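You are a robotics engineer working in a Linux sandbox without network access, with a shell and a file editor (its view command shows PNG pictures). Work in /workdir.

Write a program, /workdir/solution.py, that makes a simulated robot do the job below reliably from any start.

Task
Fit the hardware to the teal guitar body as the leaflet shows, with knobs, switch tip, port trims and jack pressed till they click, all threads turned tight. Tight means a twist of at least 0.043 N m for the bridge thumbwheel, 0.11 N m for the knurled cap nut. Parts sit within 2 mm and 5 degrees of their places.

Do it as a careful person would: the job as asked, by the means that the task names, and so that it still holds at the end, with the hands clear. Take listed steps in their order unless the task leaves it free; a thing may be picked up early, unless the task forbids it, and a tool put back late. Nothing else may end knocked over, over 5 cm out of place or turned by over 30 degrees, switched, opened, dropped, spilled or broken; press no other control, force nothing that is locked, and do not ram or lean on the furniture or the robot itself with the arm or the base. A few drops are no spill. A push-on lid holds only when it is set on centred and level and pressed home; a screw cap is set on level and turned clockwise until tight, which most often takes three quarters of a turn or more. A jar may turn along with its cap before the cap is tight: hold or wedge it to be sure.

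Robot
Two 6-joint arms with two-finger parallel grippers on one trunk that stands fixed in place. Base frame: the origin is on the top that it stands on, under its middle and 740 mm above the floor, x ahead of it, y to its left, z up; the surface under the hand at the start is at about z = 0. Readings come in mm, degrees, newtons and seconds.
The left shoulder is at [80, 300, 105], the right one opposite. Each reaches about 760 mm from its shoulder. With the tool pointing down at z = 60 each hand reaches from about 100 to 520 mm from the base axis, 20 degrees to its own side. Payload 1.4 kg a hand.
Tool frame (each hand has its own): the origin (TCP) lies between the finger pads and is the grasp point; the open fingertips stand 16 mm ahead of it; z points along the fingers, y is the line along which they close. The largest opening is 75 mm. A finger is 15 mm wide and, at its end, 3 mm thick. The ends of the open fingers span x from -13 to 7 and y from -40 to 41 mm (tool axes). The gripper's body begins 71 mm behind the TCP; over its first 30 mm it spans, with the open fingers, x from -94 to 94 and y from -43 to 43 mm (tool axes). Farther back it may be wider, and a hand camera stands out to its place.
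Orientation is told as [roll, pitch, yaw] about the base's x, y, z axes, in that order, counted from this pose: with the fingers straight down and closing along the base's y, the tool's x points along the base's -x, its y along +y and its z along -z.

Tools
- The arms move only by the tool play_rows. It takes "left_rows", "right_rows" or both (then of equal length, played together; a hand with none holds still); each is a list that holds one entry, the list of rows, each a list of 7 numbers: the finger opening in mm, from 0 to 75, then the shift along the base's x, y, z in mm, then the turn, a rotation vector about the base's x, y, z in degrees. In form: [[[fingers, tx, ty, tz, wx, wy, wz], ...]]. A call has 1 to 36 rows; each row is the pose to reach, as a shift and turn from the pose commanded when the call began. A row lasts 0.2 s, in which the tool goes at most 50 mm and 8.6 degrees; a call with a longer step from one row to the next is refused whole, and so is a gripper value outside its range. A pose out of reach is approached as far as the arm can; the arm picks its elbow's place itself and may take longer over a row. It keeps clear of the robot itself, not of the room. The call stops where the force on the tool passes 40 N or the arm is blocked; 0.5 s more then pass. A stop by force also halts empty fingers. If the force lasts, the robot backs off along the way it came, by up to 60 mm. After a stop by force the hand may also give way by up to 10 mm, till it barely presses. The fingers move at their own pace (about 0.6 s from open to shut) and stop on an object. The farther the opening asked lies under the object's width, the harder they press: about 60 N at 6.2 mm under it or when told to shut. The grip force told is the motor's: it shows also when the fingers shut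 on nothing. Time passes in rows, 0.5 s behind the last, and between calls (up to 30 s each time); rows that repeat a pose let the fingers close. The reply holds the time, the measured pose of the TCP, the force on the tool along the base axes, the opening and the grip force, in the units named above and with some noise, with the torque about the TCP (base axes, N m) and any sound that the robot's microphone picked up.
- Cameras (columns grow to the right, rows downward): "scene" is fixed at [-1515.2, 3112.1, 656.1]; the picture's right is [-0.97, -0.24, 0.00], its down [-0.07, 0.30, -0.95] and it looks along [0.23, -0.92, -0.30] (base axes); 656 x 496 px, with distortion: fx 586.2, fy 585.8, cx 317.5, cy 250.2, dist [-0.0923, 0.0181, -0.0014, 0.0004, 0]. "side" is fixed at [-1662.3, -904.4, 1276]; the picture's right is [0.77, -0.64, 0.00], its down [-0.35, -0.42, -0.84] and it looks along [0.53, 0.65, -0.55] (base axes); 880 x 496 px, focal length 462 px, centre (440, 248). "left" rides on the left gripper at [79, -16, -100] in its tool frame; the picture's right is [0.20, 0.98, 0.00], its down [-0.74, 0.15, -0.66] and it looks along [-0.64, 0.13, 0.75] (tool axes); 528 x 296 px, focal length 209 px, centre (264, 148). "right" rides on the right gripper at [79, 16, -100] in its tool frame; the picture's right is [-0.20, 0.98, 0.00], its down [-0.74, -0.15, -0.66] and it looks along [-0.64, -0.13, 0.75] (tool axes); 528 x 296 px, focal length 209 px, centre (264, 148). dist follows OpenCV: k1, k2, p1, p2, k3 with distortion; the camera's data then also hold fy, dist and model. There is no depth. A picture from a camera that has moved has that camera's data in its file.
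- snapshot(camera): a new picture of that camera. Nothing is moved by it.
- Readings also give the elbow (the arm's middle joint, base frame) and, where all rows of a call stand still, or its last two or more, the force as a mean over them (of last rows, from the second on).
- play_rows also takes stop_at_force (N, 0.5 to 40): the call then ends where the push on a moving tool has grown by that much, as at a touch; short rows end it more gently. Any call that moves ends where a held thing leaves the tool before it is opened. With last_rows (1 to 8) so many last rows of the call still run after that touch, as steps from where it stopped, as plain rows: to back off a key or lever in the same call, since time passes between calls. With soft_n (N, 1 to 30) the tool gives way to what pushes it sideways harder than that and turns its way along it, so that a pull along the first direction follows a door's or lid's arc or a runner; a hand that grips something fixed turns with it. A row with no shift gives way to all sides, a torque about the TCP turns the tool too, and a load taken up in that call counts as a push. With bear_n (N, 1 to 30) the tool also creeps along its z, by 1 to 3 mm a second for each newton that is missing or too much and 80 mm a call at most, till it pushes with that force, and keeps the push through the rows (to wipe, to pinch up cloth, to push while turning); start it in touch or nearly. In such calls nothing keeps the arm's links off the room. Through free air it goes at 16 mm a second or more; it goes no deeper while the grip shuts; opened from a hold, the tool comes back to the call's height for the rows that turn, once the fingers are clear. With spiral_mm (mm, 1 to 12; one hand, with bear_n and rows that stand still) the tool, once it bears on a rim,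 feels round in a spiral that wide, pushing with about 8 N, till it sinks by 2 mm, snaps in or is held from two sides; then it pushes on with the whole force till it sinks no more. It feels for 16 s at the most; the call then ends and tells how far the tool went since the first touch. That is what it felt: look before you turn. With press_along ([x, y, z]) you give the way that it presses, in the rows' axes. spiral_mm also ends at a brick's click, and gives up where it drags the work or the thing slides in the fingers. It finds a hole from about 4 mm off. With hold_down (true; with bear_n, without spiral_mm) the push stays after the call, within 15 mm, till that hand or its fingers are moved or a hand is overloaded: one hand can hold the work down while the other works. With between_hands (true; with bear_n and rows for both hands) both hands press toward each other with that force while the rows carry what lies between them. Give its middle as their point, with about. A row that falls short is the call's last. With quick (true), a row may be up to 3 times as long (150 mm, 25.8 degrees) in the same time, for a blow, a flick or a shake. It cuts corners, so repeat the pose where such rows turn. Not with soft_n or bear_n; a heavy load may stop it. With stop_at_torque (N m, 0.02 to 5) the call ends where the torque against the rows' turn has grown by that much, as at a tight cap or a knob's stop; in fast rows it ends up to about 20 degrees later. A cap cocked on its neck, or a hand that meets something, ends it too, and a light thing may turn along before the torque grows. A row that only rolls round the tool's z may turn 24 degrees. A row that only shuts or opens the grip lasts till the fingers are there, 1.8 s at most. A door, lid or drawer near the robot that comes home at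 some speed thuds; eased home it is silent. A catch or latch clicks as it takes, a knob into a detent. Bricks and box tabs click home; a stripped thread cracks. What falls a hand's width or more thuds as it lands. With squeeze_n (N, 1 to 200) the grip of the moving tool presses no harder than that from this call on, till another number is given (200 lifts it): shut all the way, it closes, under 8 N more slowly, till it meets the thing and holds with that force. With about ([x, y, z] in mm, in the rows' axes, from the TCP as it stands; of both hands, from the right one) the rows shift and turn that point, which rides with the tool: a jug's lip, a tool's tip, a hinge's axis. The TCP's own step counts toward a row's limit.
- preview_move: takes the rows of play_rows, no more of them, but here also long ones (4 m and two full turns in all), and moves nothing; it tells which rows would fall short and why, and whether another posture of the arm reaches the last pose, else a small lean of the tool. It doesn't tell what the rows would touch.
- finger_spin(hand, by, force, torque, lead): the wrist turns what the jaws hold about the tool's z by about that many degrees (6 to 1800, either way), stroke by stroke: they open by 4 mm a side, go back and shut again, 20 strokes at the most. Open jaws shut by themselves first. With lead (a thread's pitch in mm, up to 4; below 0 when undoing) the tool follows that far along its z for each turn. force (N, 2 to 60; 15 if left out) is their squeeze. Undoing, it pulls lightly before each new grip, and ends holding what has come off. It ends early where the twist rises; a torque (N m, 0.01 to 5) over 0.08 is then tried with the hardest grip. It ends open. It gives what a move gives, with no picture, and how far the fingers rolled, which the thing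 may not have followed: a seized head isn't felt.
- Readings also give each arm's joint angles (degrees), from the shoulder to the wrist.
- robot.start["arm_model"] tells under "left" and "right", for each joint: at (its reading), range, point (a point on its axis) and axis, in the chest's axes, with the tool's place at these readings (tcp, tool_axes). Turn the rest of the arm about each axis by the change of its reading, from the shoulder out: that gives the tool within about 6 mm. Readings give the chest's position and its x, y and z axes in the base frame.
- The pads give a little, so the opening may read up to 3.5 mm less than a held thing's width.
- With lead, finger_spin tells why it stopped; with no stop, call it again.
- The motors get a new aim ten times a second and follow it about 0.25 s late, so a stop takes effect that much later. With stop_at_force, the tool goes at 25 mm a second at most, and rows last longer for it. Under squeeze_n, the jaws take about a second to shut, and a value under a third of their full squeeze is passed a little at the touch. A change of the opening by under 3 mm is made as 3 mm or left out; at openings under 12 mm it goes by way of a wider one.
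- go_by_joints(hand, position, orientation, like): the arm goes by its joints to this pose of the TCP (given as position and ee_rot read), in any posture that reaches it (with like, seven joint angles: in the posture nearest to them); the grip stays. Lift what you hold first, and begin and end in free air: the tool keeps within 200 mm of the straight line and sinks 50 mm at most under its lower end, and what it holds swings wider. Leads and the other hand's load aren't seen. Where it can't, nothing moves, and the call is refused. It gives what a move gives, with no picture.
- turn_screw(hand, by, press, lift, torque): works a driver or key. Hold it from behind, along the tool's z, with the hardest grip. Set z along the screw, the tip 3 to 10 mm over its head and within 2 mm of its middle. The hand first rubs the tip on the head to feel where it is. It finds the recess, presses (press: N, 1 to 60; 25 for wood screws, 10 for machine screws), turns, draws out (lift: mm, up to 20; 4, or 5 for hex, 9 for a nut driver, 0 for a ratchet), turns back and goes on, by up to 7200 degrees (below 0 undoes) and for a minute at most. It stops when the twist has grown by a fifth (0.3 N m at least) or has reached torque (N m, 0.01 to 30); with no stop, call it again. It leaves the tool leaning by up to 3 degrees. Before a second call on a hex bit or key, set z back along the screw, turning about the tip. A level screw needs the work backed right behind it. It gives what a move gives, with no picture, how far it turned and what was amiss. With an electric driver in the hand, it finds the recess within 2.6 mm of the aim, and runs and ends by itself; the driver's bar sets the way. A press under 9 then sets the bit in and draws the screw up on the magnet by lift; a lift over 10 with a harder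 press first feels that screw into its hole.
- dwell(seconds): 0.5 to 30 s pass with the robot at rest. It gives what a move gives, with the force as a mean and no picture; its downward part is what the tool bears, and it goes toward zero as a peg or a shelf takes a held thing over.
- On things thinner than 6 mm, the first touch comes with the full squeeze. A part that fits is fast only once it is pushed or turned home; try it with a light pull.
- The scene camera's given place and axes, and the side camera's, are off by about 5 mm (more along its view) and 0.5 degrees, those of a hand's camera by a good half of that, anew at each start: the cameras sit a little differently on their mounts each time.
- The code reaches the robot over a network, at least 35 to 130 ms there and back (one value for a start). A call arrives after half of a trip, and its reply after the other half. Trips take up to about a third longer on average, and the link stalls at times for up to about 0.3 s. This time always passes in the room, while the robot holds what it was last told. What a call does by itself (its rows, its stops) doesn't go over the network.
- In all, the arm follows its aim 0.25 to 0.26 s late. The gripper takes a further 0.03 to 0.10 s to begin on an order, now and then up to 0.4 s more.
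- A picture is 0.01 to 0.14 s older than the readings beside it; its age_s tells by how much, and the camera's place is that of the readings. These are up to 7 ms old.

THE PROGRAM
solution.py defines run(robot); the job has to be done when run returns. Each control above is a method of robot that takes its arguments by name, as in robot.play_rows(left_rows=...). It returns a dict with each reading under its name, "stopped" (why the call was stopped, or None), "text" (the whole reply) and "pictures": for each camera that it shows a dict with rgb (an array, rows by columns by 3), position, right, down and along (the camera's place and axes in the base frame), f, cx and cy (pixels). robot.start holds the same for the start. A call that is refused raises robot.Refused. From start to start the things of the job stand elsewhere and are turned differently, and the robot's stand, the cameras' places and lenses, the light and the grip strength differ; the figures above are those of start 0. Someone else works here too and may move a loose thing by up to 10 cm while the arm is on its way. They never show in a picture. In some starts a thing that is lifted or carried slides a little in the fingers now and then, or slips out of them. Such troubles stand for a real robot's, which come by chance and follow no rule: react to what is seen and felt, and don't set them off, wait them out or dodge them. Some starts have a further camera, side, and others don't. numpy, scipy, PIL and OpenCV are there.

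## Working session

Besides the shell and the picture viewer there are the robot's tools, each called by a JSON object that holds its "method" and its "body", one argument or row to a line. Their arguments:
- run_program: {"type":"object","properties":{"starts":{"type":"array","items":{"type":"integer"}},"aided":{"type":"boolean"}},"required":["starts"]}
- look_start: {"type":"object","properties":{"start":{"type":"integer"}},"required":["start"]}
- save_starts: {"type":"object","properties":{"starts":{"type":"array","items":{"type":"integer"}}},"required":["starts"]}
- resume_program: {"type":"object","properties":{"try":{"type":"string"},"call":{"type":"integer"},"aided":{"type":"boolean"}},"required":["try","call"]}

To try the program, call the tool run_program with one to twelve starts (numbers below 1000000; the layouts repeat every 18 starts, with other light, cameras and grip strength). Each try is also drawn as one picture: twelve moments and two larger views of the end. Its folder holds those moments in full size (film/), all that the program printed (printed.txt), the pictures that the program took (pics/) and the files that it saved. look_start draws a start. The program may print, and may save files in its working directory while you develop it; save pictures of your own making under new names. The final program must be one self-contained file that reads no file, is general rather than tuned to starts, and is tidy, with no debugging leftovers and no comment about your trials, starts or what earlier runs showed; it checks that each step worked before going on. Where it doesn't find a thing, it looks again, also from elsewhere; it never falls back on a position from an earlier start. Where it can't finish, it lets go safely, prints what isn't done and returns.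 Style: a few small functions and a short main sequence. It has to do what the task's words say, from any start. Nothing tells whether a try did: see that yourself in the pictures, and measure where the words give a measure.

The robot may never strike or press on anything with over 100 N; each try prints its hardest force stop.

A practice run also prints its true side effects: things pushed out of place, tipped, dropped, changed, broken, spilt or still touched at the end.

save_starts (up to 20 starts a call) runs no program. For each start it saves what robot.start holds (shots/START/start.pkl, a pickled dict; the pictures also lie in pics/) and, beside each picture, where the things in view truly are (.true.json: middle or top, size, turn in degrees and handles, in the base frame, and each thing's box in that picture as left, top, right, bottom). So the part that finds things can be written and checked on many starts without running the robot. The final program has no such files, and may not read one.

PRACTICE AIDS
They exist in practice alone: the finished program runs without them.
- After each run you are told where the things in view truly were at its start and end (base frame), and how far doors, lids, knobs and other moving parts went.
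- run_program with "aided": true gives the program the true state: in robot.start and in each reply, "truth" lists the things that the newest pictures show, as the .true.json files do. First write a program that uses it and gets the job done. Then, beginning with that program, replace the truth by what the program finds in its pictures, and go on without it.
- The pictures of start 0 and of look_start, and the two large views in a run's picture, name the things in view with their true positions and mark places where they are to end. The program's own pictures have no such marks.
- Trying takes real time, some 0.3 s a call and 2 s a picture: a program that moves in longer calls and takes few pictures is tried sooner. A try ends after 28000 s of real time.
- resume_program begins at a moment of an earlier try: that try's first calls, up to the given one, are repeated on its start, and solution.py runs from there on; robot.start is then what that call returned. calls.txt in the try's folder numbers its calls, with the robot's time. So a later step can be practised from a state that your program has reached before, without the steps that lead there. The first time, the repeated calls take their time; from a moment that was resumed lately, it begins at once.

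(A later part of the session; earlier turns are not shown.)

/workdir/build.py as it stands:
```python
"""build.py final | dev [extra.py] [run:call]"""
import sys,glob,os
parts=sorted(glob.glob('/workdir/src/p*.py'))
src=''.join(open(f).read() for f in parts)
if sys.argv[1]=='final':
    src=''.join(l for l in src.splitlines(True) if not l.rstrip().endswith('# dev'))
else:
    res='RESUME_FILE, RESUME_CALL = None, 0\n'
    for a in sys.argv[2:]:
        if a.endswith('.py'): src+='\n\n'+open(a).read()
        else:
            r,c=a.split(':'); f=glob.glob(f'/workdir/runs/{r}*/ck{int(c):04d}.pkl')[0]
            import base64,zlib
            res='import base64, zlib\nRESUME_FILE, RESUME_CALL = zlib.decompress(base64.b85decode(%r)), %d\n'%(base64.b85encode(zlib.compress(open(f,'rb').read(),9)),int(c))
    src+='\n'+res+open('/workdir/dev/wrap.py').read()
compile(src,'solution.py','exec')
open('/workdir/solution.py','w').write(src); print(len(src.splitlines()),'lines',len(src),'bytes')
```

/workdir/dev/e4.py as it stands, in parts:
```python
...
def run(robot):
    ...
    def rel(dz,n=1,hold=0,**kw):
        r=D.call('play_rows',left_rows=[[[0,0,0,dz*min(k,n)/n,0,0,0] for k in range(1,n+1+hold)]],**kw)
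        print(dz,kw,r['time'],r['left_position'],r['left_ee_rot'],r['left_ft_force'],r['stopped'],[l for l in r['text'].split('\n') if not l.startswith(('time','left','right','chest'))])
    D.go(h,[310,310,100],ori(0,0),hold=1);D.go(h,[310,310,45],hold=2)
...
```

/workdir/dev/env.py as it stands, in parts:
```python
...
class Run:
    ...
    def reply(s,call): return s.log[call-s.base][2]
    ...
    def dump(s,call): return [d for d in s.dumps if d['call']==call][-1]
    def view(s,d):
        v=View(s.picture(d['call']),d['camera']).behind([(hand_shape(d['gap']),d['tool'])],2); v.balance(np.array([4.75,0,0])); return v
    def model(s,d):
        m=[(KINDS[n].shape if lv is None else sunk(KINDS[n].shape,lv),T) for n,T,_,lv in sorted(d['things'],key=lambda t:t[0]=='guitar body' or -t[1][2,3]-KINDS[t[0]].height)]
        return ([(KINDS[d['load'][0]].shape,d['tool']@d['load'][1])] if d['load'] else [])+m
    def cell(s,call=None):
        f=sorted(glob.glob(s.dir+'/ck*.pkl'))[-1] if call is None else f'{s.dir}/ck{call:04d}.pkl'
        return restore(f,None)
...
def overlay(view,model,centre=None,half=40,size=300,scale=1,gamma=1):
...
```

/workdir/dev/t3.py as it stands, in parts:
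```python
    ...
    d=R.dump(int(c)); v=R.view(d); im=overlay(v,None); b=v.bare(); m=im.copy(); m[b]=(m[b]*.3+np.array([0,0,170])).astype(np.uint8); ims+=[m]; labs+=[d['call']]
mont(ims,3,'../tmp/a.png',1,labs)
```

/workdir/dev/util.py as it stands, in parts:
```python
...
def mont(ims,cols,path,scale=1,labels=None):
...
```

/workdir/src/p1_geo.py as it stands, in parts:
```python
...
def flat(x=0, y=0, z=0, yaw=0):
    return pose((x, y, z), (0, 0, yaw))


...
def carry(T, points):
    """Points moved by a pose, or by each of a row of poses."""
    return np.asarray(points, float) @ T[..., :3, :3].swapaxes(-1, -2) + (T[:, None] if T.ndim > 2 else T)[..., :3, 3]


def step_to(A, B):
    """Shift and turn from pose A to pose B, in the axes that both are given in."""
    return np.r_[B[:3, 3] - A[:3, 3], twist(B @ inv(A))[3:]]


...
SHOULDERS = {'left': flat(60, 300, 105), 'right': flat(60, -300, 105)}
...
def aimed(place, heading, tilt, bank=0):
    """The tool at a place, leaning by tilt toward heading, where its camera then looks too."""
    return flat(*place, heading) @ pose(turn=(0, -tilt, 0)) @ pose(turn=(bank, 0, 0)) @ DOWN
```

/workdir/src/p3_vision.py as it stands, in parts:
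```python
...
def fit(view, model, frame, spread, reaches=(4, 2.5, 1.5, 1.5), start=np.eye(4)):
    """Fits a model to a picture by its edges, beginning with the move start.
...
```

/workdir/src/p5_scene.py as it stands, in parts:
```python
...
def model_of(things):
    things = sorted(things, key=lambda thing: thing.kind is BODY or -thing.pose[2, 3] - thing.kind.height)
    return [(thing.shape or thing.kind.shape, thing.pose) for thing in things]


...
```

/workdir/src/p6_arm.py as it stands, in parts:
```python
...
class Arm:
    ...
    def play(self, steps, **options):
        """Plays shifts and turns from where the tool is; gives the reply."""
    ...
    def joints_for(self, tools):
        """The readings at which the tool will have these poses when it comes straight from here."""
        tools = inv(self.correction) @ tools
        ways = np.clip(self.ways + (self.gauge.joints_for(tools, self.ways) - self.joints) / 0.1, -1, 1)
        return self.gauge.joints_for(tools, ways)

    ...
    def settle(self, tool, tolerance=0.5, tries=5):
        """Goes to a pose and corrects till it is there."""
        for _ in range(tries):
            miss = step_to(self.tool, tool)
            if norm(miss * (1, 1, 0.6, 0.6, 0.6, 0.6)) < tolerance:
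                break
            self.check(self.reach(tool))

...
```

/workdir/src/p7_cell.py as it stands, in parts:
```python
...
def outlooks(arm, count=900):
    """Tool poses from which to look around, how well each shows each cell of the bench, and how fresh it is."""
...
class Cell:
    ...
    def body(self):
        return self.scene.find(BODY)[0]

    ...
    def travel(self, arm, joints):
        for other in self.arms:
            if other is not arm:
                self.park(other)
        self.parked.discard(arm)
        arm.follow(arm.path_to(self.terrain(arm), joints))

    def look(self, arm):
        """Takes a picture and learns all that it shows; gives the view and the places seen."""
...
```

{"method": "run_program", "body": {
  "starts": [0,4,9],
  "aided": true
}}

```text
start 0: the program ran to its end; ended at 243 s after 138 calls; force stops 0; side effects: none; picture: runs/010_start0/film.png
truly, at the start (base frame, mm): open black pickup middle [153.0, -444.0, 12.0], turned 109.0 degrees; covered silver pickup middle [405.0, -410.0, 12.0], turned 73.0 degrees; pickup ring middle [280.0, -615.0, 4.0], turned 174.0 degrees; pickup ring middle [548.0, -402.0, 4.0], turned -38.0 degrees; silver tailpiece middle [409.0, 131.0, 6.0], turned -75.0 degrees; control panel middle [301.0, 213.0, 18.0], turned 19.0 degrees; black knob middle [402.0, 300.0, 9.0], turned -96.0 degrees; knurled cap nut middle [326.0, -493.0, 27.0], turned -88.0 degrees; knurled cap nut middle [366.0, -492.0, 27.0], turned -88.0 degrees; amber switch tip middle [406.0, -491.0, 29.0], turned -88.0 degrees; large port trim middle [432.0, 372.0, 8.0], turned 90.0 degrees; peg board middle [346.0, -493.0, 13.0], turned -88.0 degrees; teal guitar body middle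 [358.0, -99.0, 29.0], turned -90.0 degrees; hardware leaflet middle [644.0, -100.0, 133.0], turned -90.0 degrees; lid middle [615.0, -650.0, 88.0], turned -90.0 degrees; biscuit tin middle [615.0, -650.0, 43.0], turned -90.0 degrees
truly, at the end (base frame, mm): open black pickup middle [352.0, -88.0, 40.0], turned -90.0 degrees; covered silver pickup middle [352.0, -172.0, 40.0], turned 90.0 degrees; pickup ring middle [280.0, -615.0, 4.0], turned 174.0 degrees; pickup ring middle [548.0, -402.0, 4.0], turned -38.0 degrees; gold bridge middle [235.0, 129.0, 6.0], turned -91.0 degrees; silver tailpiece middle [409.0, 131.0, 6.0], turned -75.0 degrees; control panel middle [301.0, 213.0, 18.0], turned 19.0 degrees; amber switch tip middle [406.0, -491.0, 29.0], turned -88.0 degrees; jack socket middle [270.0, -361.0, 10.0], turned -105.0 degrees; large port trim middle [432.0, 372.0, 8.0], turned 90.0 degrees; small port trim middle [638.0, 192.0, 8.0], turned -21.0 degrees; teal guitar body middle [358.0, -99.0, 29.0], turned -90.0 degrees; hardware leaflet middle [644.0, -100.0, 133.0], turned -90.0 degrees; peg board middle [346.0, -493.0, 13.0], turned -88.0 degrees

start 4: the program ran to its end; ended at 250 s after 147 calls; force stops 0; side effects: none; picture: runs/010_start4/film.png
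truly, at the start (base frame, mm): open black pickup middle [126.0, 13.0, 12.0], turned 39.0 degrees; covered silver pickup middle [419.0, -82.0, 12.0], turned -20.0 degrees; pickup ring middle [334.0, -302.0, 4.0], turned 64.0 degrees; pickup ring middle [564.0, -87.0, 4.0], turned -49.0 degrees; gold bridge middle [291.0, 486.0, 6.0], turned -60.0 degrees; silver tailpiece middle [322.0, 593.0, 6.0], turned -85.0 degrees; control panel middle [383.0, 758.0, 18.0], turned 28.0 degrees; black knob middle [463.0, 601.0, 9.0], turned -67.0 degrees; black knob middle [123.0, 553.0, 9.0], turned 37.0 degrees; black knob middle [427.0, 497.0, 9.0], turned 108.0 degrees; black knob middle [508.0, 450.0, 9.0], turned -48.0 degrees; knurled cap nut middle [362.0, -181.0, 27.0], turned -84.0 degrees; amber switch tip middle [401.0, -177.0, 29.0], turned -84.0 degrees; jack socket middle [423.0, -269.0, 10.0], turned -16.0 degrees; small port trim middle [182.0, 461.0, 8.0], turned -27.0 degrees; large port trim middle [555.0, 616.0, 8.0], turned -101.0 degrees
truly, at the end (base frame, mm): open black pickup middle [350.0, 212.0, 45.0], turned 90.0 degrees; covered silver pickup middle [352.0, 128.0, 40.0], turned -90.0 degrees; pickup ring middle [334.0, -302.0, 4.0], turned 64.0 degrees; pickup ring middle [564.0, -87.0, 4.0], turned -49.0 degrees; gold bridge middle [291.0, 486.0, 6.0], turned -60.0 degrees; silver tailpiece middle [322.0, 593.0, 6.0], turned -85.0 degrees; control panel middle [383.0, 758.0, 18.0], turned 28.0 degrees; black knob middle [427.0, 497.0, 9.0], turned 108.0 degrees; black knob middle [508.0, 450.0, 9.0], turned -48.0 degrees; large port trim middle [555.0, 616.0, 8.0], turned -101.0 degrees; small port trim middle [435.0, 430.0, 8.0], turned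 -46.0 degrees; teal guitar body middle [358.0, 201.0, 29.0], turned -90.0 degrees; hardware leaflet middle [643.0, 203.0, 133.0], turned -89.0 degrees; peg board middle [342.0, -183.0, 13.0], turned -84.0 degrees

start 9: the program ran to its end; ended at 280 s after 164 calls; force stops 0; side effects: none; picture: runs/010_start9/film.png
truly, at the start (base frame, mm): open black pickup middle [186.0, -159.0, 12.0], turned -8.0 degrees; covered silver pickup middle [291.0, -142.0, 12.0], turned -152.0 degrees; pickup ring middle [366.0, -254.0, 4.0], turned -89.0 degrees; pickup ring middle [528.0, -178.0, 4.0], turned 169.0 degrees; gold bridge middle [233.0, 401.0, 6.0], turned 2.0 degrees; silver tailpiece middle [323.0, 521.0, 6.0], turned 75.0 degrees; control panel middle [358.0, 415.0, 18.0], turned 155.0 degrees; black knob middle [229.0, 498.0, 9.0], turned 29.0 degrees; black knob middle [486.0, 431.0, 9.0], turned 122.0 degrees; black knob middle [283.0, 311.0, 9.0], turned -151.0 degrees; amber switch tip middle [336.0, -325.0, 29.0], turned -82.0 degrees; jack socket middle [452.0, -267.0, 10.0], turned -37.0 degrees; small port trim middle [501.0, 348.0, 8.0], turned -44.0 degrees; large port trim middle [586.0, 443.0, 8.0], turned -40.0 degrees; small port trim middle [608.0, 531.0, 8.0], turned 173.0 degrees; peg board middle [277.0, -333.0, 13.0], turned -82.0 degrees
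truly, at the end (base frame, mm): open black pickup middle [352.0, 112.0, 40.0], turned 90.0 degrees; covered silver pickup middle [352.0, 28.0, 40.0], turned 91.0 degrees; pickup ring middle [366.0, -254.0, 4.0], turned -89.0 degrees; pickup ring middle [528.0, -178.0, 4.0], turned 169.0 degrees; gold bridge middle [233.0, 401.0, 6.0], turned 2.0 degrees; silver tailpiece middle [323.0, 521.0, 6.0], turned 75.0 degrees; control panel middle [358.0, 415.0, 18.0], turned 155.0 degrees; black knob middle [486.0, 431.0, 9.0], turned 122.0 degrees; jack socket middle [452.0, -267.0, 10.0], turned -37.0 degrees; small port trim middle [501.0, 348.0, 8.0], turned -44.0 degrees; large port trim middle [586.0, 443.0, 8.0], turned -40.0 degrees; small port trim middle [608.0, 531.0, 8.0], turned 173.0 degrees; teal guitar body middle [358.0, 101.0, 29.0], turned -90.0 degrees; hardware leaflet middle [644.0, 100.0, 133.0], turned -90.0 degrees; peg board middle [277.0, -333.0, 13.0], turned -82.0 degrees
```

```bash
cd /workdir; cat > dev/lg.py <<'EOF'
import sys,glob,re
d=sorted(glob.glob(f'/workdir/runs/{sys.argv[1]}'))[0]; a=int(sys.argv[2]) if len(sys.argv)>2 else -1; b=int(sys.argv[3]) if len(sys.argv)>3 else 10**9
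skip=sys.argv[4].split(',') if len(sys.argv)>4 else ['cand','sight','fingers','look','unmatched']
for l in open(d+'/log.txt'):
    w=l.split()
    if w and w[0].isdigit():
        if not a<=int(w[0])<=b or (len(w)>1 and w[1] in skip): continue
    print(l.rstrip()[:260])
EOF
python3 dev/lg.py 010_start4; cat runs/010_start4/printed.txt
```

```text
3 new large port trim [557.0 606.8] -0.01 0.52
3 new knob [508.7 441.5] 0.14 0.88
3 new knob [466.7 594.4] 0.11 0.83
3 new knob [428.6 491.2] 0.30 0.91
3 new control panel [387.9 753.4] 117.0 0.68
3 new tailpiece [324.5 590.6] 94.2 0.33
3 new bridge [291.8 482.1] 118.9 0.69
7 new pickup ring [563.7 -94.5] 131.4 0.80
9 new small port trim [181.0 460.3] 0.46 0.52
15 new small port trim [435.1 427.1] 0.69 0.83
17 new knob [122.8 552.0] -0.03 0.90
24 new pickup ring [565.8 -94.9] 131.1 0.82
24 new black pickup [122.5 7.90] 37.9 0.76
50 new knob [425.9 496.3] 0.06 0.87
50 new silver pickup [418.1 -86.7] 159.7 0.45
52 new small port trim [181.0 462.3] 0.05 0.68
60 new pickup ring [329.8 -305.4] 63.9 0.93
68 new jack [416.7 -272.9] 177.1 0.47
72 island [266.0 -192.0] 1.00
74 island [400.7 -173.9] 0.94
76 island [270.6 -191.1] 1.00
78 new peg board [337.2 -186.0] -83.9 0.66
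78 CHECKPOINT survey real 102 cpu 13
78 PLAN black pickup left 0.00 True 0.00
84 focus 0.83 342 [0.29 -0.46 0.41 -0.02 -0.04 0.03]
88 at grasp [-0.54 -0.07 -0.74 -0.09 -0.28 0.34]
89 gripped 38.1 38 [0.20 -0.20 0.40]
90 load 0.85 301 [0.33 0.20 0.04 -0.22 -0.27 0.05] loose 0.84 [0.33 0.21 0.06 -0.34 -0.36 0.06]
93 new knob [461.3 596.9] -0.07 0.79
93 load 0.83 300 [0.07 -0.03 0.06 0.03 -0.35 -0.06] loose 0.83 [0.04 -0.02 0.13 0.03 -0.44 -0.05]
95 load 0.81 300 [-0.04 0.01 0.05 -0.02 -0.09 0.02] loose 0.81 [-0.06 0.01 0.09 -0.05 -0.11 0.01]
95 focus 0.75 448 [-0.45 -0.79 -0.19 0.11 0.09 -0.22]
101 load 0.81 300 [-0.03 0.00 0.05 -0.03 -0.03 -0.01] loose 0.81 [-0.04 0.01 0.07 -0.05 -0.04 -0.00]
101 focus 0.74 450 [0.25 0.93 -0.01 0.02 -0.06 0.18]
103 above [-0.21 0.18 13.8 -0.02 -0.02 -0.07] [1.50 -1.70 0.20]
104 TEXT play_rows stopped in row 5 (left hand): the force on the tool changed by as much as was asked; the commanded pose now lies on the row's line, as far along as the tool got
104 touch [-0.45 0.10 11.6 0.05 0.06 -0.11] [-3.70 0.70 -0.40]
105 load 0.80 300 [-0.01 0.01 0.02 -0.05 -0.02 0.02] loose 0.80 [-0.01 0.01 0.02 -0.08 -0.01 0.01]
105 focus 0.79 419 [0.03 0.21 -0.12 0.04 0.07 0.11]
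105 touch seen [-0.48 -0.07 11.7 0.06 -0.03 -0.23] [-3.70 0.70 -0.40]
106 TEXT play_rows the left tool went since the first touch: [-0.1, 0.0, -4.8]
107 load 0.35 300 [-0.37 -0.40 -0.02 0.04 0.22 0.12] loose 0.80 [-0.80 0.04 -0.97 -0.02 9.96 0.20]
107 focus 0.79 431 [0.71 1.49 -0.73 -0.01 -0.06 0.15]
107 spiral [-0.10 -0.62 6.27 -0.31 -0.23 0.75] [3.50 -0.90 9.20]
110 mounted 0.66 319 [-2.44 0.18 6.68 -11.5 0.34 -179.5]
110 CHECKPOINT black pickup real 144 cpu 15
110 PLAN silver pickup left 40.2 True 10.0
114 focus 0.83 525 [0.26 -0.25 1.10 0.00 0.02 0.12]
115 TEXT play_rows stopped in row 5 (left hand): the force on the tool changed by as much as was asked; the commanded pose now lies on the row's line, as far along as the tool got
115 TROUBLE the left arm was stopped: stopped in row 5 (left hand): the force on the tool changed by as much as was asked; the commanded pose now lies on the row's line, as far along as the tool got
115 PLAN silver pickup left 40.2 True 10.0
119 focus 0.83 529 [-1.00 -1.03 0.78 -0.02 0.03 -0.05]
122 at grasp [0.63 -0.26 -1.27 -0.09 -0.08 0.06]
125 gripped 38.1 38 [-0.40 -0.30 0.30]
126 load 0.74 428 [-0.24 0.02 -0.28 0.02 0.36 -0.07] loose 0.76 [0.23 -0.11 -1.05 0.02 1.01 -0.17]
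129 load 0.57 428 [-0.15 -0.01 0.13 0.11 -0.48 -0.06] loose 0.55 [-0.29 0.03 0.38 0.16 -0.75 -0.01]
131 load 0.64 428 [-0.06 -0.03 0.10 0.11 -0.22 -0.05] loose 0.64 [-0.15 -0.01 0.27 0.17 -0.33 -0.03]
131 focus 0.60 586 [-0.91 0.28 -1.92 0.58 0.79 -0.13]
137 load 0.62 429 [-0.00 0.01 0.03 -0.04 0.02 -0.09] loose 0.64 [0.02 0.01 -0.01 -0.12 0.08 -0.11]
137 focus 0.61 574 [-0.42 0.71 -0.93 0.47 0.30 -0.04]
142 above [0.01 -0.65 13.8 -0.23 -0.22 -0.02] [1.20 -0.70 -1.20]
143 TEXT play_rows stopped in row 7 (left hand): the force on the tool changed by as much as was asked; the commanded pose now lies on the row's line, as far along as the tool got
143 touch [-0.21 -1.55 6.58 -0.18 -0.25 -0.09] [-0.40 0.80 0.80]
144 load 0.65 426 [0.15 0.03 -0.21 -0.19 0.12 -0.11] loose 0.66 [0.76 -0.08 -1.24 -0.34 1.01 -0.12]
144 focus 0.63 549 [0.41 0.13 -0.03 0.02 0.11 0.01]
144 touch seen [-0.79 -1.56 6.84 0.02 -0.24 -0.02] [-0.40 0.80 0.80]
147 mounted 0.67 494 [-1.52 -0.67 7.49 -0.58 -0.22 -179.9]
147 CHECKPOINT silver pickup real 175 cpu 16
147 END real 175 cpu 16
```

View /workdir/runs/010_start4/film.png

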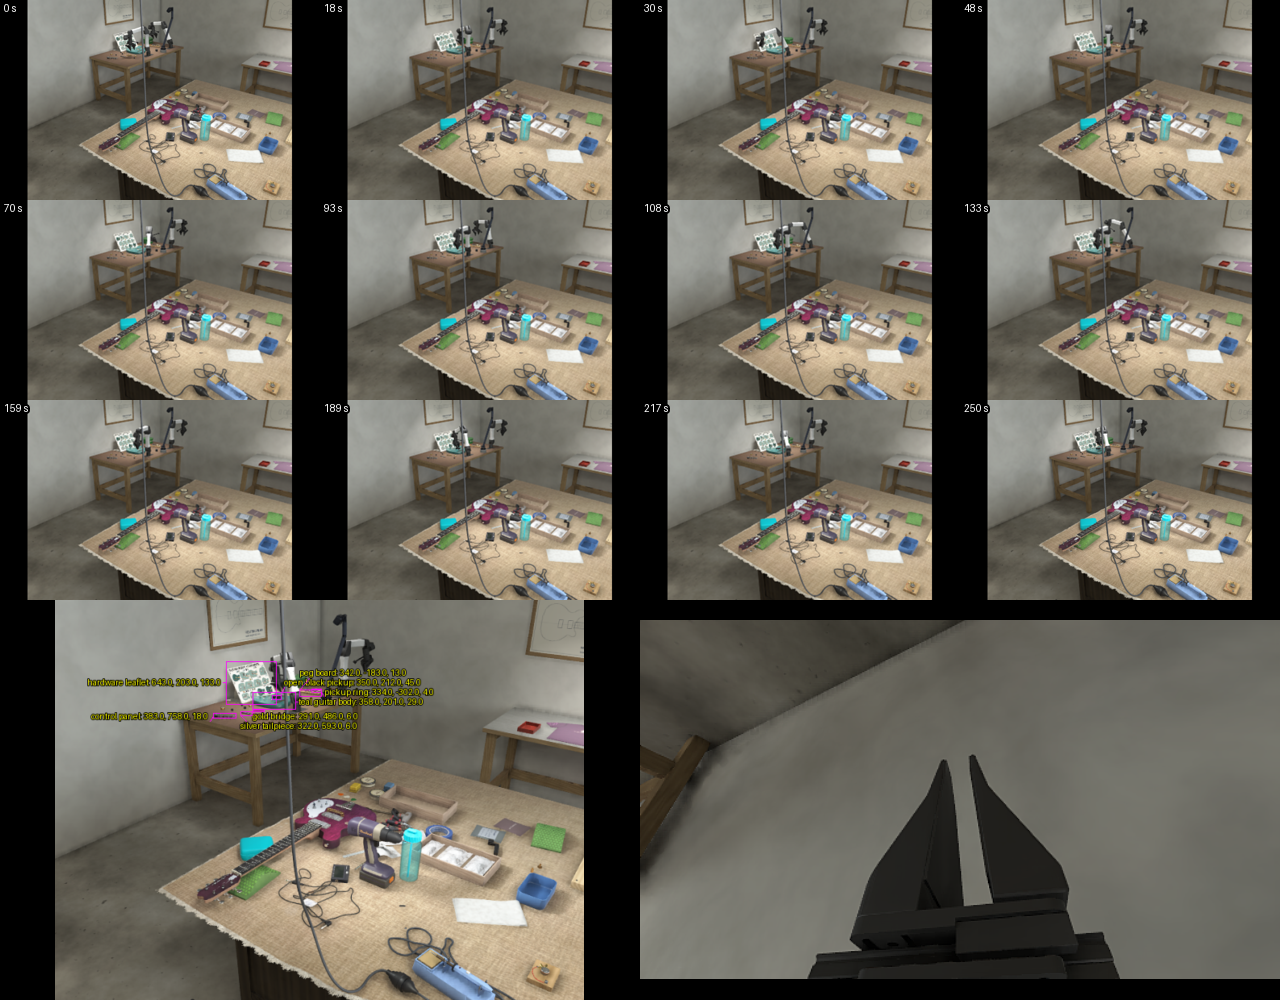

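```bash
cd /workdir/dev; python3 - <<'EOF'
from env import *
R=Run('010_start4'); last=None
for i,(n,k,r) in enumerate(R.log):
    for t in r.get('truth') or []:
        if 'leaflet' in t['name'] and t['centre']!=last: print(i,t); last=t['centre']
ims=[]
for c in (101,105,107,110,114,137,144,147):
    d=R.dump(c); v=R.view(d)
    ims.append(overlay(v,R.model(d),carry(d['tool'],(0,0,20)),60,400))
mont(ims,4,'../tmp/a.png')
for c in (102,103,104,115,142,143): print(c,R.reply(c)['left_ft_force'],R.reply(c)['left_position'],R.reply(c)['time'])
EOF
python3 lg.py 010_start0 70 | grep -v "new\|load"; python3 lg.py 010_start9 70| grep -v "new\|load"
```

```text
4 {'name': 'hardware leaflet', 'centre': [643.0, 203.0, 133.0], 'size': [420.0, 193.0, 265.0], 'yaw': -89.0, 'tilt': 0, 'foot_top_z': [0.0, 265.0]}
102 [2.1, -0.6, -2.1] [352.1, 212.7, 70.8] 186.6
103 [1.5, -1.7, 0.2] [352.0, 212.2, 70.8] 187.6
104 [-3.7, 0.7, -0.4] [351.8, 212.2, 68.5] 189.1
115 [3.3, -1.5, -0.4] [417.3, -83.3, 33.0] 217.2
142 [1.2, -0.7, -1.2] [350.2, 128.8, 70.2] 245.0
143 [-0.4, 0.8, 0.8] [349.8, 128.0, 62.8] 247.1
84 CHECKPOINT survey real 107 cpu 14
84 PLAN black pickup right 0.00 True 0.00
88 focus 0.80 345 [0.42 0.64 0.00 -0.00 0.02 0.25]
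91 at grasp [-0.15 -0.42 -0.97 0.16 -0.03 -0.07]
92 gripped 38.1 38 [0.50 -0.30 0.40]
99 focus 0.67 389 [-0.18 0.16 0.26 0.17 0.08 0.02]
105 focus 0.70 359 [0.05 0.01 -0.15 -0.08 -0.08 -0.05]
106 above [-0.14 -0.00 14.2 0.04 -0.04 -0.04] [-1.90 -1.10 -1.70]
107 TEXT play_rows stopped in row 9 (right hand): the force on the tool changed by as much as was asked; the commanded pose now lies on the row's line, as far along as the tool got
107 touch [0.71 0.75 2.06 0.23 -0.25 -0.05] [-0.60 -1.10 -0.70]
108 focus 0.71 374 [-0.35 0.47 -0.09 0.08 0.07 0.08]
108 touch seen [0.90 0.26 2.29 0.04 -0.27 -0.11] [-0.60 -1.10 -0.70]
111 mounted 0.66 318 [-1.67 0.36 4.40 0.97 0.45 180.0]
111 CHECKPOINT black pickup real 130 cpu 15
111 PLAN silver pickup right 0.00 True 0.00
115 focus 0.86 521 [0.05 0.79 0.74 -0.02 0.01 0.00]
116 at grasp [-0.56 -0.01 0.46 0.24 -0.21 0.17]
117 gripped 38.1 38 [-2.70 1.10 -0.40]
123 focus 0.57 648 [0.72 -1.48 -0.03 0.13 0.27 0.25]
126 focus 0.58 704 [-0.92 0.86 -0.18 0.21 0.17 0.10]
131 above [-0.57 -0.64 13.7 0.01 0.06 0.14] [-1.10 -0.80 -2.50]
132 TEXT play_rows stopped in row 3 (right hand): the force on the tool changed by as much as was asked; the commanded pose now lies on the row's line, as far along as the tool got
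132 touch [-0.05 -0.17 12.9 0.01 0.06 0.11] [-3.40 -1.00 -1.90]
133 focus 0.57 654 [0.29 -0.08 -0.05 -0.05 0.02 0.10]
133 touch seen [-0.48 -0.17 13.0 -0.02 0.49 0.00] [-3.40 -1.00 -1.90]
134 TEXT play_rows the right tool went since the first touch: [-0.1, -0.2, -0.9]
135 focus 0.57 660 [-0.22 0.50 -0.57 -0.06 -0.15 0.01]
135 spiral [-0.56 0.83 2.76 -0.20 -0.41 -0.62] [3.90 -1.70 8.50]
138 mounted 0.68 495 [-2.50 0.46 5.15 1.24 0.42 179.6]
138 CHECKPOINT silver pickup real 168 cpu 16
138 END real 168 cpu 16
77 island [317.0 -322.7] 1.00
79 island [181.1 -339.3] 0.94
81 island [400.0 -320.0] 1.00
83 island [187.2 -341.1] 1.00
85 island [319.5 -322.9] 1.00
87 island [63.6 309.1] 0.50
87 island [400.0 -320.0] 1.00
89 island [319.5 -322.0] 1.00
92 CHECKPOINT survey real 117 cpu 15
92 PLAN black pickup left 10.5 True 7.00
98 focus 0.87 324 [0.28 -0.24 -0.38 0.13 -0.04 -0.02]
100 TEXT play_rows stopped in row 3 (left hand): the force on the tool changed by as much as was asked; the commanded pose now lies on the row's line, as far along as the tool got
100 TROUBLE the left arm was stopped: stopped in row 3 (left hand): the force on the tool changed by as much as was asked; the commanded pose now lies on the row's line, as far along as the tool got
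100 PLAN black pickup left 10.7 True 7.00
104 focus 0.86 324 [-0.70 -0.73 0.09 0.08 -0.04 -0.12]
106 at grasp [-0.39 -0.58 0.20 -0.08 -0.03 0.05]
107 gripped 37.8 38 [0.40 -2.50 1.00]
113 focus 0.72 429 [0.37 0.24 -0.31 0.05 0.01 0.06]
119 focus 0.76 435 [-0.09 -0.87 0.45 0.02 -0.02 -0.12]
124 above [0.21 -0.15 13.8 -0.00 0.00 -0.08] [-0.50 0.10 -1.80]
125 TEXT play_rows stopped in row 8 (left hand): the force on the tool changed by as much as was asked; the commanded pose now lies on the row's line, as far along as the tool got
125 touch [-0.53 0.08 2.93 0.03 0.08 -0.10] [0.00 -0.30 -0.10]
126 focus 0.76 404 [-0.34 -0.01 -0.58 0.04 -0.02 -0.00]
126 touch seen [-0.19 0.13 3.42 0.08 0.44 -0.14] [0.00 -0.30 -0.10]
129 mounted 0.67 307 [-1.74 -0.17 5.08 1.92 -0.06 180.0]
129 CHECKPOINT black pickup real 151 cpu 17
129 PLAN silver pickup right 7.71 True 7.00
136 focus 0.83 540 [0.18 0.04 1.46 -0.02 -0.06 -0.28]
138 at grasp [-0.50 -0.29 -0.95 0.00 -0.08 0.07]
140 gripped 38.1 38 [1.40 0.50 -0.10]
146 focus 0.58 733 [0.33 -0.75 0.40 0.13 0.01 0.74]
152 focus 0.58 730 [0.74 -0.94 -0.52 0.11 0.11 -0.26]
157 above [-0.33 0.14 14.2 -0.06 0.16 0.16] [-3.40 -2.70 -1.50]
158 TEXT play_rows stopped in row 3 (right hand): the force on the tool changed by as much as was asked; the commanded pose now lies on the row's line, as far along as the tool got
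158 touch [-0.33 -0.15 14.6 0.31 -0.12 0.14] [1.30 2.10 0.00]
159 focus 0.57 753 [0.22 -0.48 -0.08 0.08 -0.09 0.04]
159 touch seen [-0.59 0.32 14.7 0.07 0.07 0.08] [1.30 2.10 0.00]
160 TEXT play_rows the right tool went since the first touch: [-1.0, 1.5, -10.2] | stopped in row 3 (right hand): it sank and bears again, or is held from two sides; the commanded pose is now the measured one
161 focus 0.58 735 [-0.92 0.81 0.05 -0.16 -0.04 0.18]
161 spiral [-2.20 1.35 4.38 -0.77 0.48 -0.03] [2.90 2.60 4.50]
164 mounted 0.67 512 [-3.43 0.98 6.61 -1.69 -0.77 -179.5]
164 CHECKPOINT silver pickup real 192 cpu 18
164 END real 192 cpu 18
```

View /workdir/tmp/a.png

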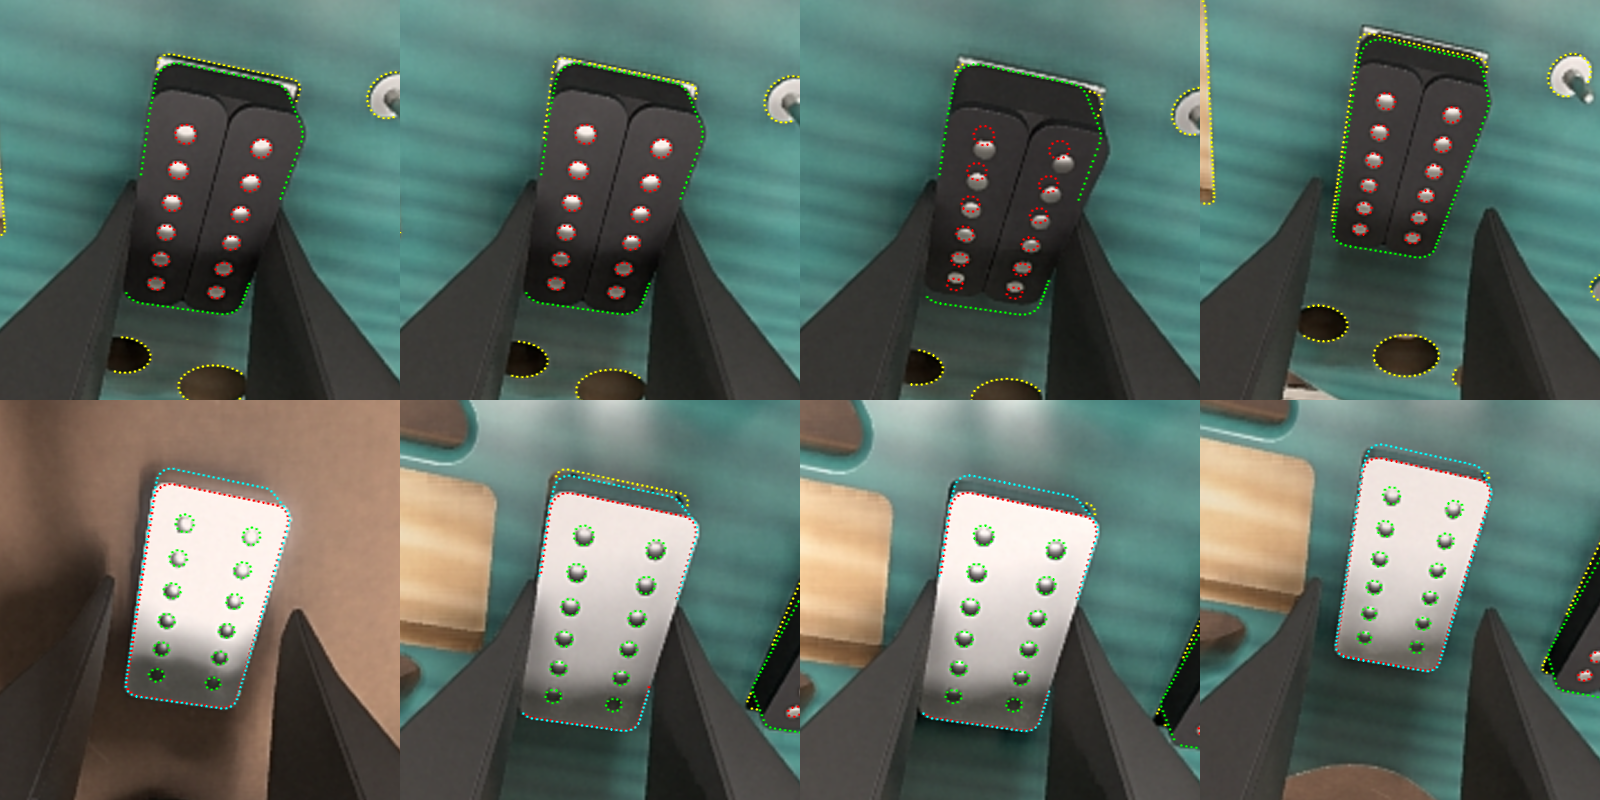

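```bash
cd /workdir; cat > dev/x2.py <<'EOF'
def resumed(cell):
    arm = cell.arms[1]; rng = np.random.default_rng(1); rec = []
    home = aimed(carry(cell.body.pose, (0, -30, 45)), 0, 0)
    arm.opening = 30
    cell.travel(arm, arm.gauge.joints_for(home)[0]); cell.look(arm)
    def shot(tag, step, reply):
        view = arm.view(); cam = view.camera
        m = fit(view, model_of([cell.body]), flat(*home[:3, 3]), (3, 3, 2, 0.3, 0.3, 0.5), (5, 3, 2, 1.5, 1.5))
        rec.append(dict(tag=tag, step=step, joints=arm.joints, ways=arm.ways, reading=arm.reading, tool=arm.tool, seen=inv(m.move) @ arm.tool, force=arm.force, moment=reply['right_moment'], support=m.support, time=reply['time']))
    for k in range(72):
        back = step_to(arm.tool, home)
        step = np.r_[rng.normal(size=3) * (0.7, 0.7, 0.5) * (1, 1, 3)[k % 3] + 0.7 * back[:3], 0.7 * back[3:]]
        mode = k // 24
        if mode == 0: rows = [step, step]
        if mode == 1: rows = [step + np.r_[a * np.array([1, 1, 1]), 0, 0, 0] for a in (3, 3, -2.2, -2.2, 1.5, 1.5, -1, -1, 0.6, 0.6, -0.3, -0.3, 0, 0)]
        if mode == 2: rows = [step + np.r_[a * np.array([-2, -3, 3]), 0, 0, 0] for a in (1, 1, 1, 0.7, 0.45, 0.25, 0.1, 0, 0)]
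        shot(mode, step, arm.play(rows))
    for k in range(12):
        arm.settle(flat(z=4) @ home); shot(3, None, arm.play([np.zeros(6)] * 2))
        step = np.array([0, 0, -6., 0, 0, 0])
        shot(4 + k % 2, step, arm.play([step * a for a in (0.25, 0.5, 0.75, 1, 1)]) if k % 2 == 0 else arm.play([np.zeros(6)] * 2, bear_n=3))
    _pk.dump(rec, open('rec.pkl', 'wb'))
EOF
python3 build.py dev dev/x2.py 010_start0:84; grep -n "^8[3-5] \|^ *8[3-5]" runs/010_start0/calls.txt | cut -c1-150
```

```text
1654 lines 194736 bytes
83:83 169.4 s play_rows
84:84 169.5 s snapshot
85:85 171.6 s play_rows
```

{"method": "resume_program", "body": {
  "try": "010_start0",
  "call": 84
}}

```text
start 0: the program ran to its end; ended at 170 s after 0 calls; force stops 0; side effects: none; picture: runs/011_start0/film.png
truly, at the start (base frame, mm): open black pickup middle [153.0, -444.0, 12.0], turned 109.0 degrees; covered silver pickup middle [405.0, -410.0, 12.0], turned 73.0 degrees; pickup ring middle [280.0, -615.0, 4.0], turned 174.0 degrees; pickup ring middle [548.0, -402.0, 4.0], turned -38.0 degrees; silver tailpiece middle [409.0, 131.0, 6.0], turned -75.0 degrees; control panel middle [301.0, 213.0, 18.0], turned 19.0 degrees; black knob middle [402.0, 300.0, 9.0], turned -96.0 degrees; knurled cap nut middle [326.0, -493.0, 27.0], turned -88.0 degrees; knurled cap nut middle [366.0, -492.0, 27.0], turned -88.0 degrees; amber switch tip middle [406.0, -491.0, 29.0], turned -88.0 degrees; large port trim middle [432.0, 372.0, 8.0], turned 90.0 degrees; peg board middle [346.0, -493.0, 13.0], turned -88.0 degrees; teal guitar body middle [358.0, -99.0, 29.0], turned -90.0 degrees; hardware leaflet middle [644.0, -100.0, 133.0], turned -90.0 degrees; lid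 middle [615.0, -650.0, 88.0], turned -90.0 degrees; biscuit tin middle [615.0, -650.0, 43.0], turned -90.0 degrees
truly, at the end (base frame, mm): open black pickup middle [153.0, -444.0, 12.0], turned 109.0 degrees; covered silver pickup middle [405.0, -410.0, 12.0], turned 73.0 degrees; pickup ring middle [280.0, -615.0, 4.0], turned 174.0 degrees; pickup ring middle [548.0, -402.0, 4.0], turned -38.0 degrees; silver tailpiece middle [409.0, 131.0, 6.0], turned -75.0 degrees; control panel middle [301.0, 213.0, 18.0], turned 19.0 degrees; black knob middle [402.0, 300.0, 9.0], turned -96.0 degrees; bridge thumbwheel middle [246.0, -496.0, 23.0], turned -88.0 degrees; large port trim middle [432.0, 372.0, 8.0], turned 90.0 degrees; peg board middle [346.0, -493.0, 13.0], turned -88.0 degrees; lid middle [615.0, -650.0, 88.0], turned -90.0 degrees
Traceback (most recent call last):
  File "solution.py", line 1646, in run
    resumed(restore(_STATE['resume'], robot))
            ~~~~~~~^^^^^^^^^^^^^^^^^^^^^^^^^
  File "solution.py", line 1611, in restore
    if robot is not None: cell.outlooks = {a: outlooks(a) for a in cell.arms}
                                              ~~~~~~~~^^^
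  File "solution.py", line 1116, in outlooks
    view = View(arm.robot.start['pictures'][arm.name], arm.gauge.mount).behind([(hand_shape(12), np.eye(4))], 14)
                ~~~~~~~~~~~~~~~~~~~~~~~~~~~^^^^^^^^^^
KeyError: 'left'
```

```bash
cd /workdir; python3 - <<'EOF'
s=open('dev/wrap.py').read()
s=s.replace("    if robot is not None: cell.outlooks = {a: outlooks(a) for a in cell.arms}\n","""    if robot is not None:
        robot.start = dict(robot.start, pictures={n: dict(rgb=np.zeros((296, 528, 3), np.uint8), f=209, cx=264, cy=148) for n in SHOULDERS})
        cell.outlooks = {a: outlooks(a) for a in cell.arms}
""")
open('dev/wrap.py','w').write(s)
EOF
python3 build.py dev dev/x2.py 010_start0:84
```

```text
1656 lines 194885 bytes
```

{"method": "resume_program", "body": {
  "try": "010_start0",
  "call": 84
}}

```text
start 0: the program ran to its end; ended at 416 s after 235 calls; force stops 0; side effects: none; picture: runs/012_start0/film.png
truly, at the start (base frame, mm): open black pickup middle [153.0, -444.0, 12.0], turned 109.0 degrees; covered silver pickup middle [405.0, -410.0, 12.0], turned 73.0 degrees; pickup ring middle [280.0, -615.0, 4.0], turned 174.0 degrees; pickup ring middle [548.0, -402.0, 4.0], turned -38.0 degrees; silver tailpiece middle [409.0, 131.0, 6.0], turned -75.0 degrees; control panel middle [301.0, 213.0, 18.0], turned 19.0 degrees; black knob middle [402.0, 300.0, 9.0], turned -96.0 degrees; knurled cap nut middle [326.0, -493.0, 27.0], turned -88.0 degrees; knurled cap nut middle [366.0, -492.0, 27.0], turned -88.0 degrees; amber switch tip middle [406.0, -491.0, 29.0], turned -88.0 degrees; large port trim middle [432.0, 372.0, 8.0], turned 90.0 degrees; peg board middle [346.0, -493.0, 13.0], turned -88.0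 degrees; teal guitar body middle [358.0, -99.0, 29.0], turned -90.0 degrees; hardware leaflet middle [644.0, -100.0, 133.0], turned -90.0 degrees; lid middle [615.0, -650.0, 88.0], turned -90.0 degrees; biscuit tin middle [615.0, -650.0, 43.0], turned -90.0 degrees
truly, at the end (base frame, mm): open black pickup middle [153.0, -444.0, 12.0], turned 109.0 degrees; covered silver pickup middle [405.0, -410.0, 12.0], turned 73.0 degrees; pickup ring middle [280.0, -615.0, 4.0], turned 174.0 degrees; pickup ring middle [548.0, -402.0, 4.0], turned -38.0 degrees; silver tailpiece middle [409.0, 131.0, 6.0], turned -75.0 degrees; control panel middle [301.0, 213.0, 18.0], turned 19.0 degrees; black knob middle [556.0, 186.0, 9.0], turned -144.0 degrees; large port trim middle [432.0, 372.0, 8.0], turned 90.0 degrees; small port trim middle [638.0, 192.0, 8.0], turned -21.0 degrees; teal guitar body middle [358.0, -99.0, 29.0], turned -90.0 degrees; hardware leaflet middle [644.0, -100.0, 133.0], turned -90.0 degrees; peg board middle [346.0, -493.0, 13.0], turned -88.0 degrees
```

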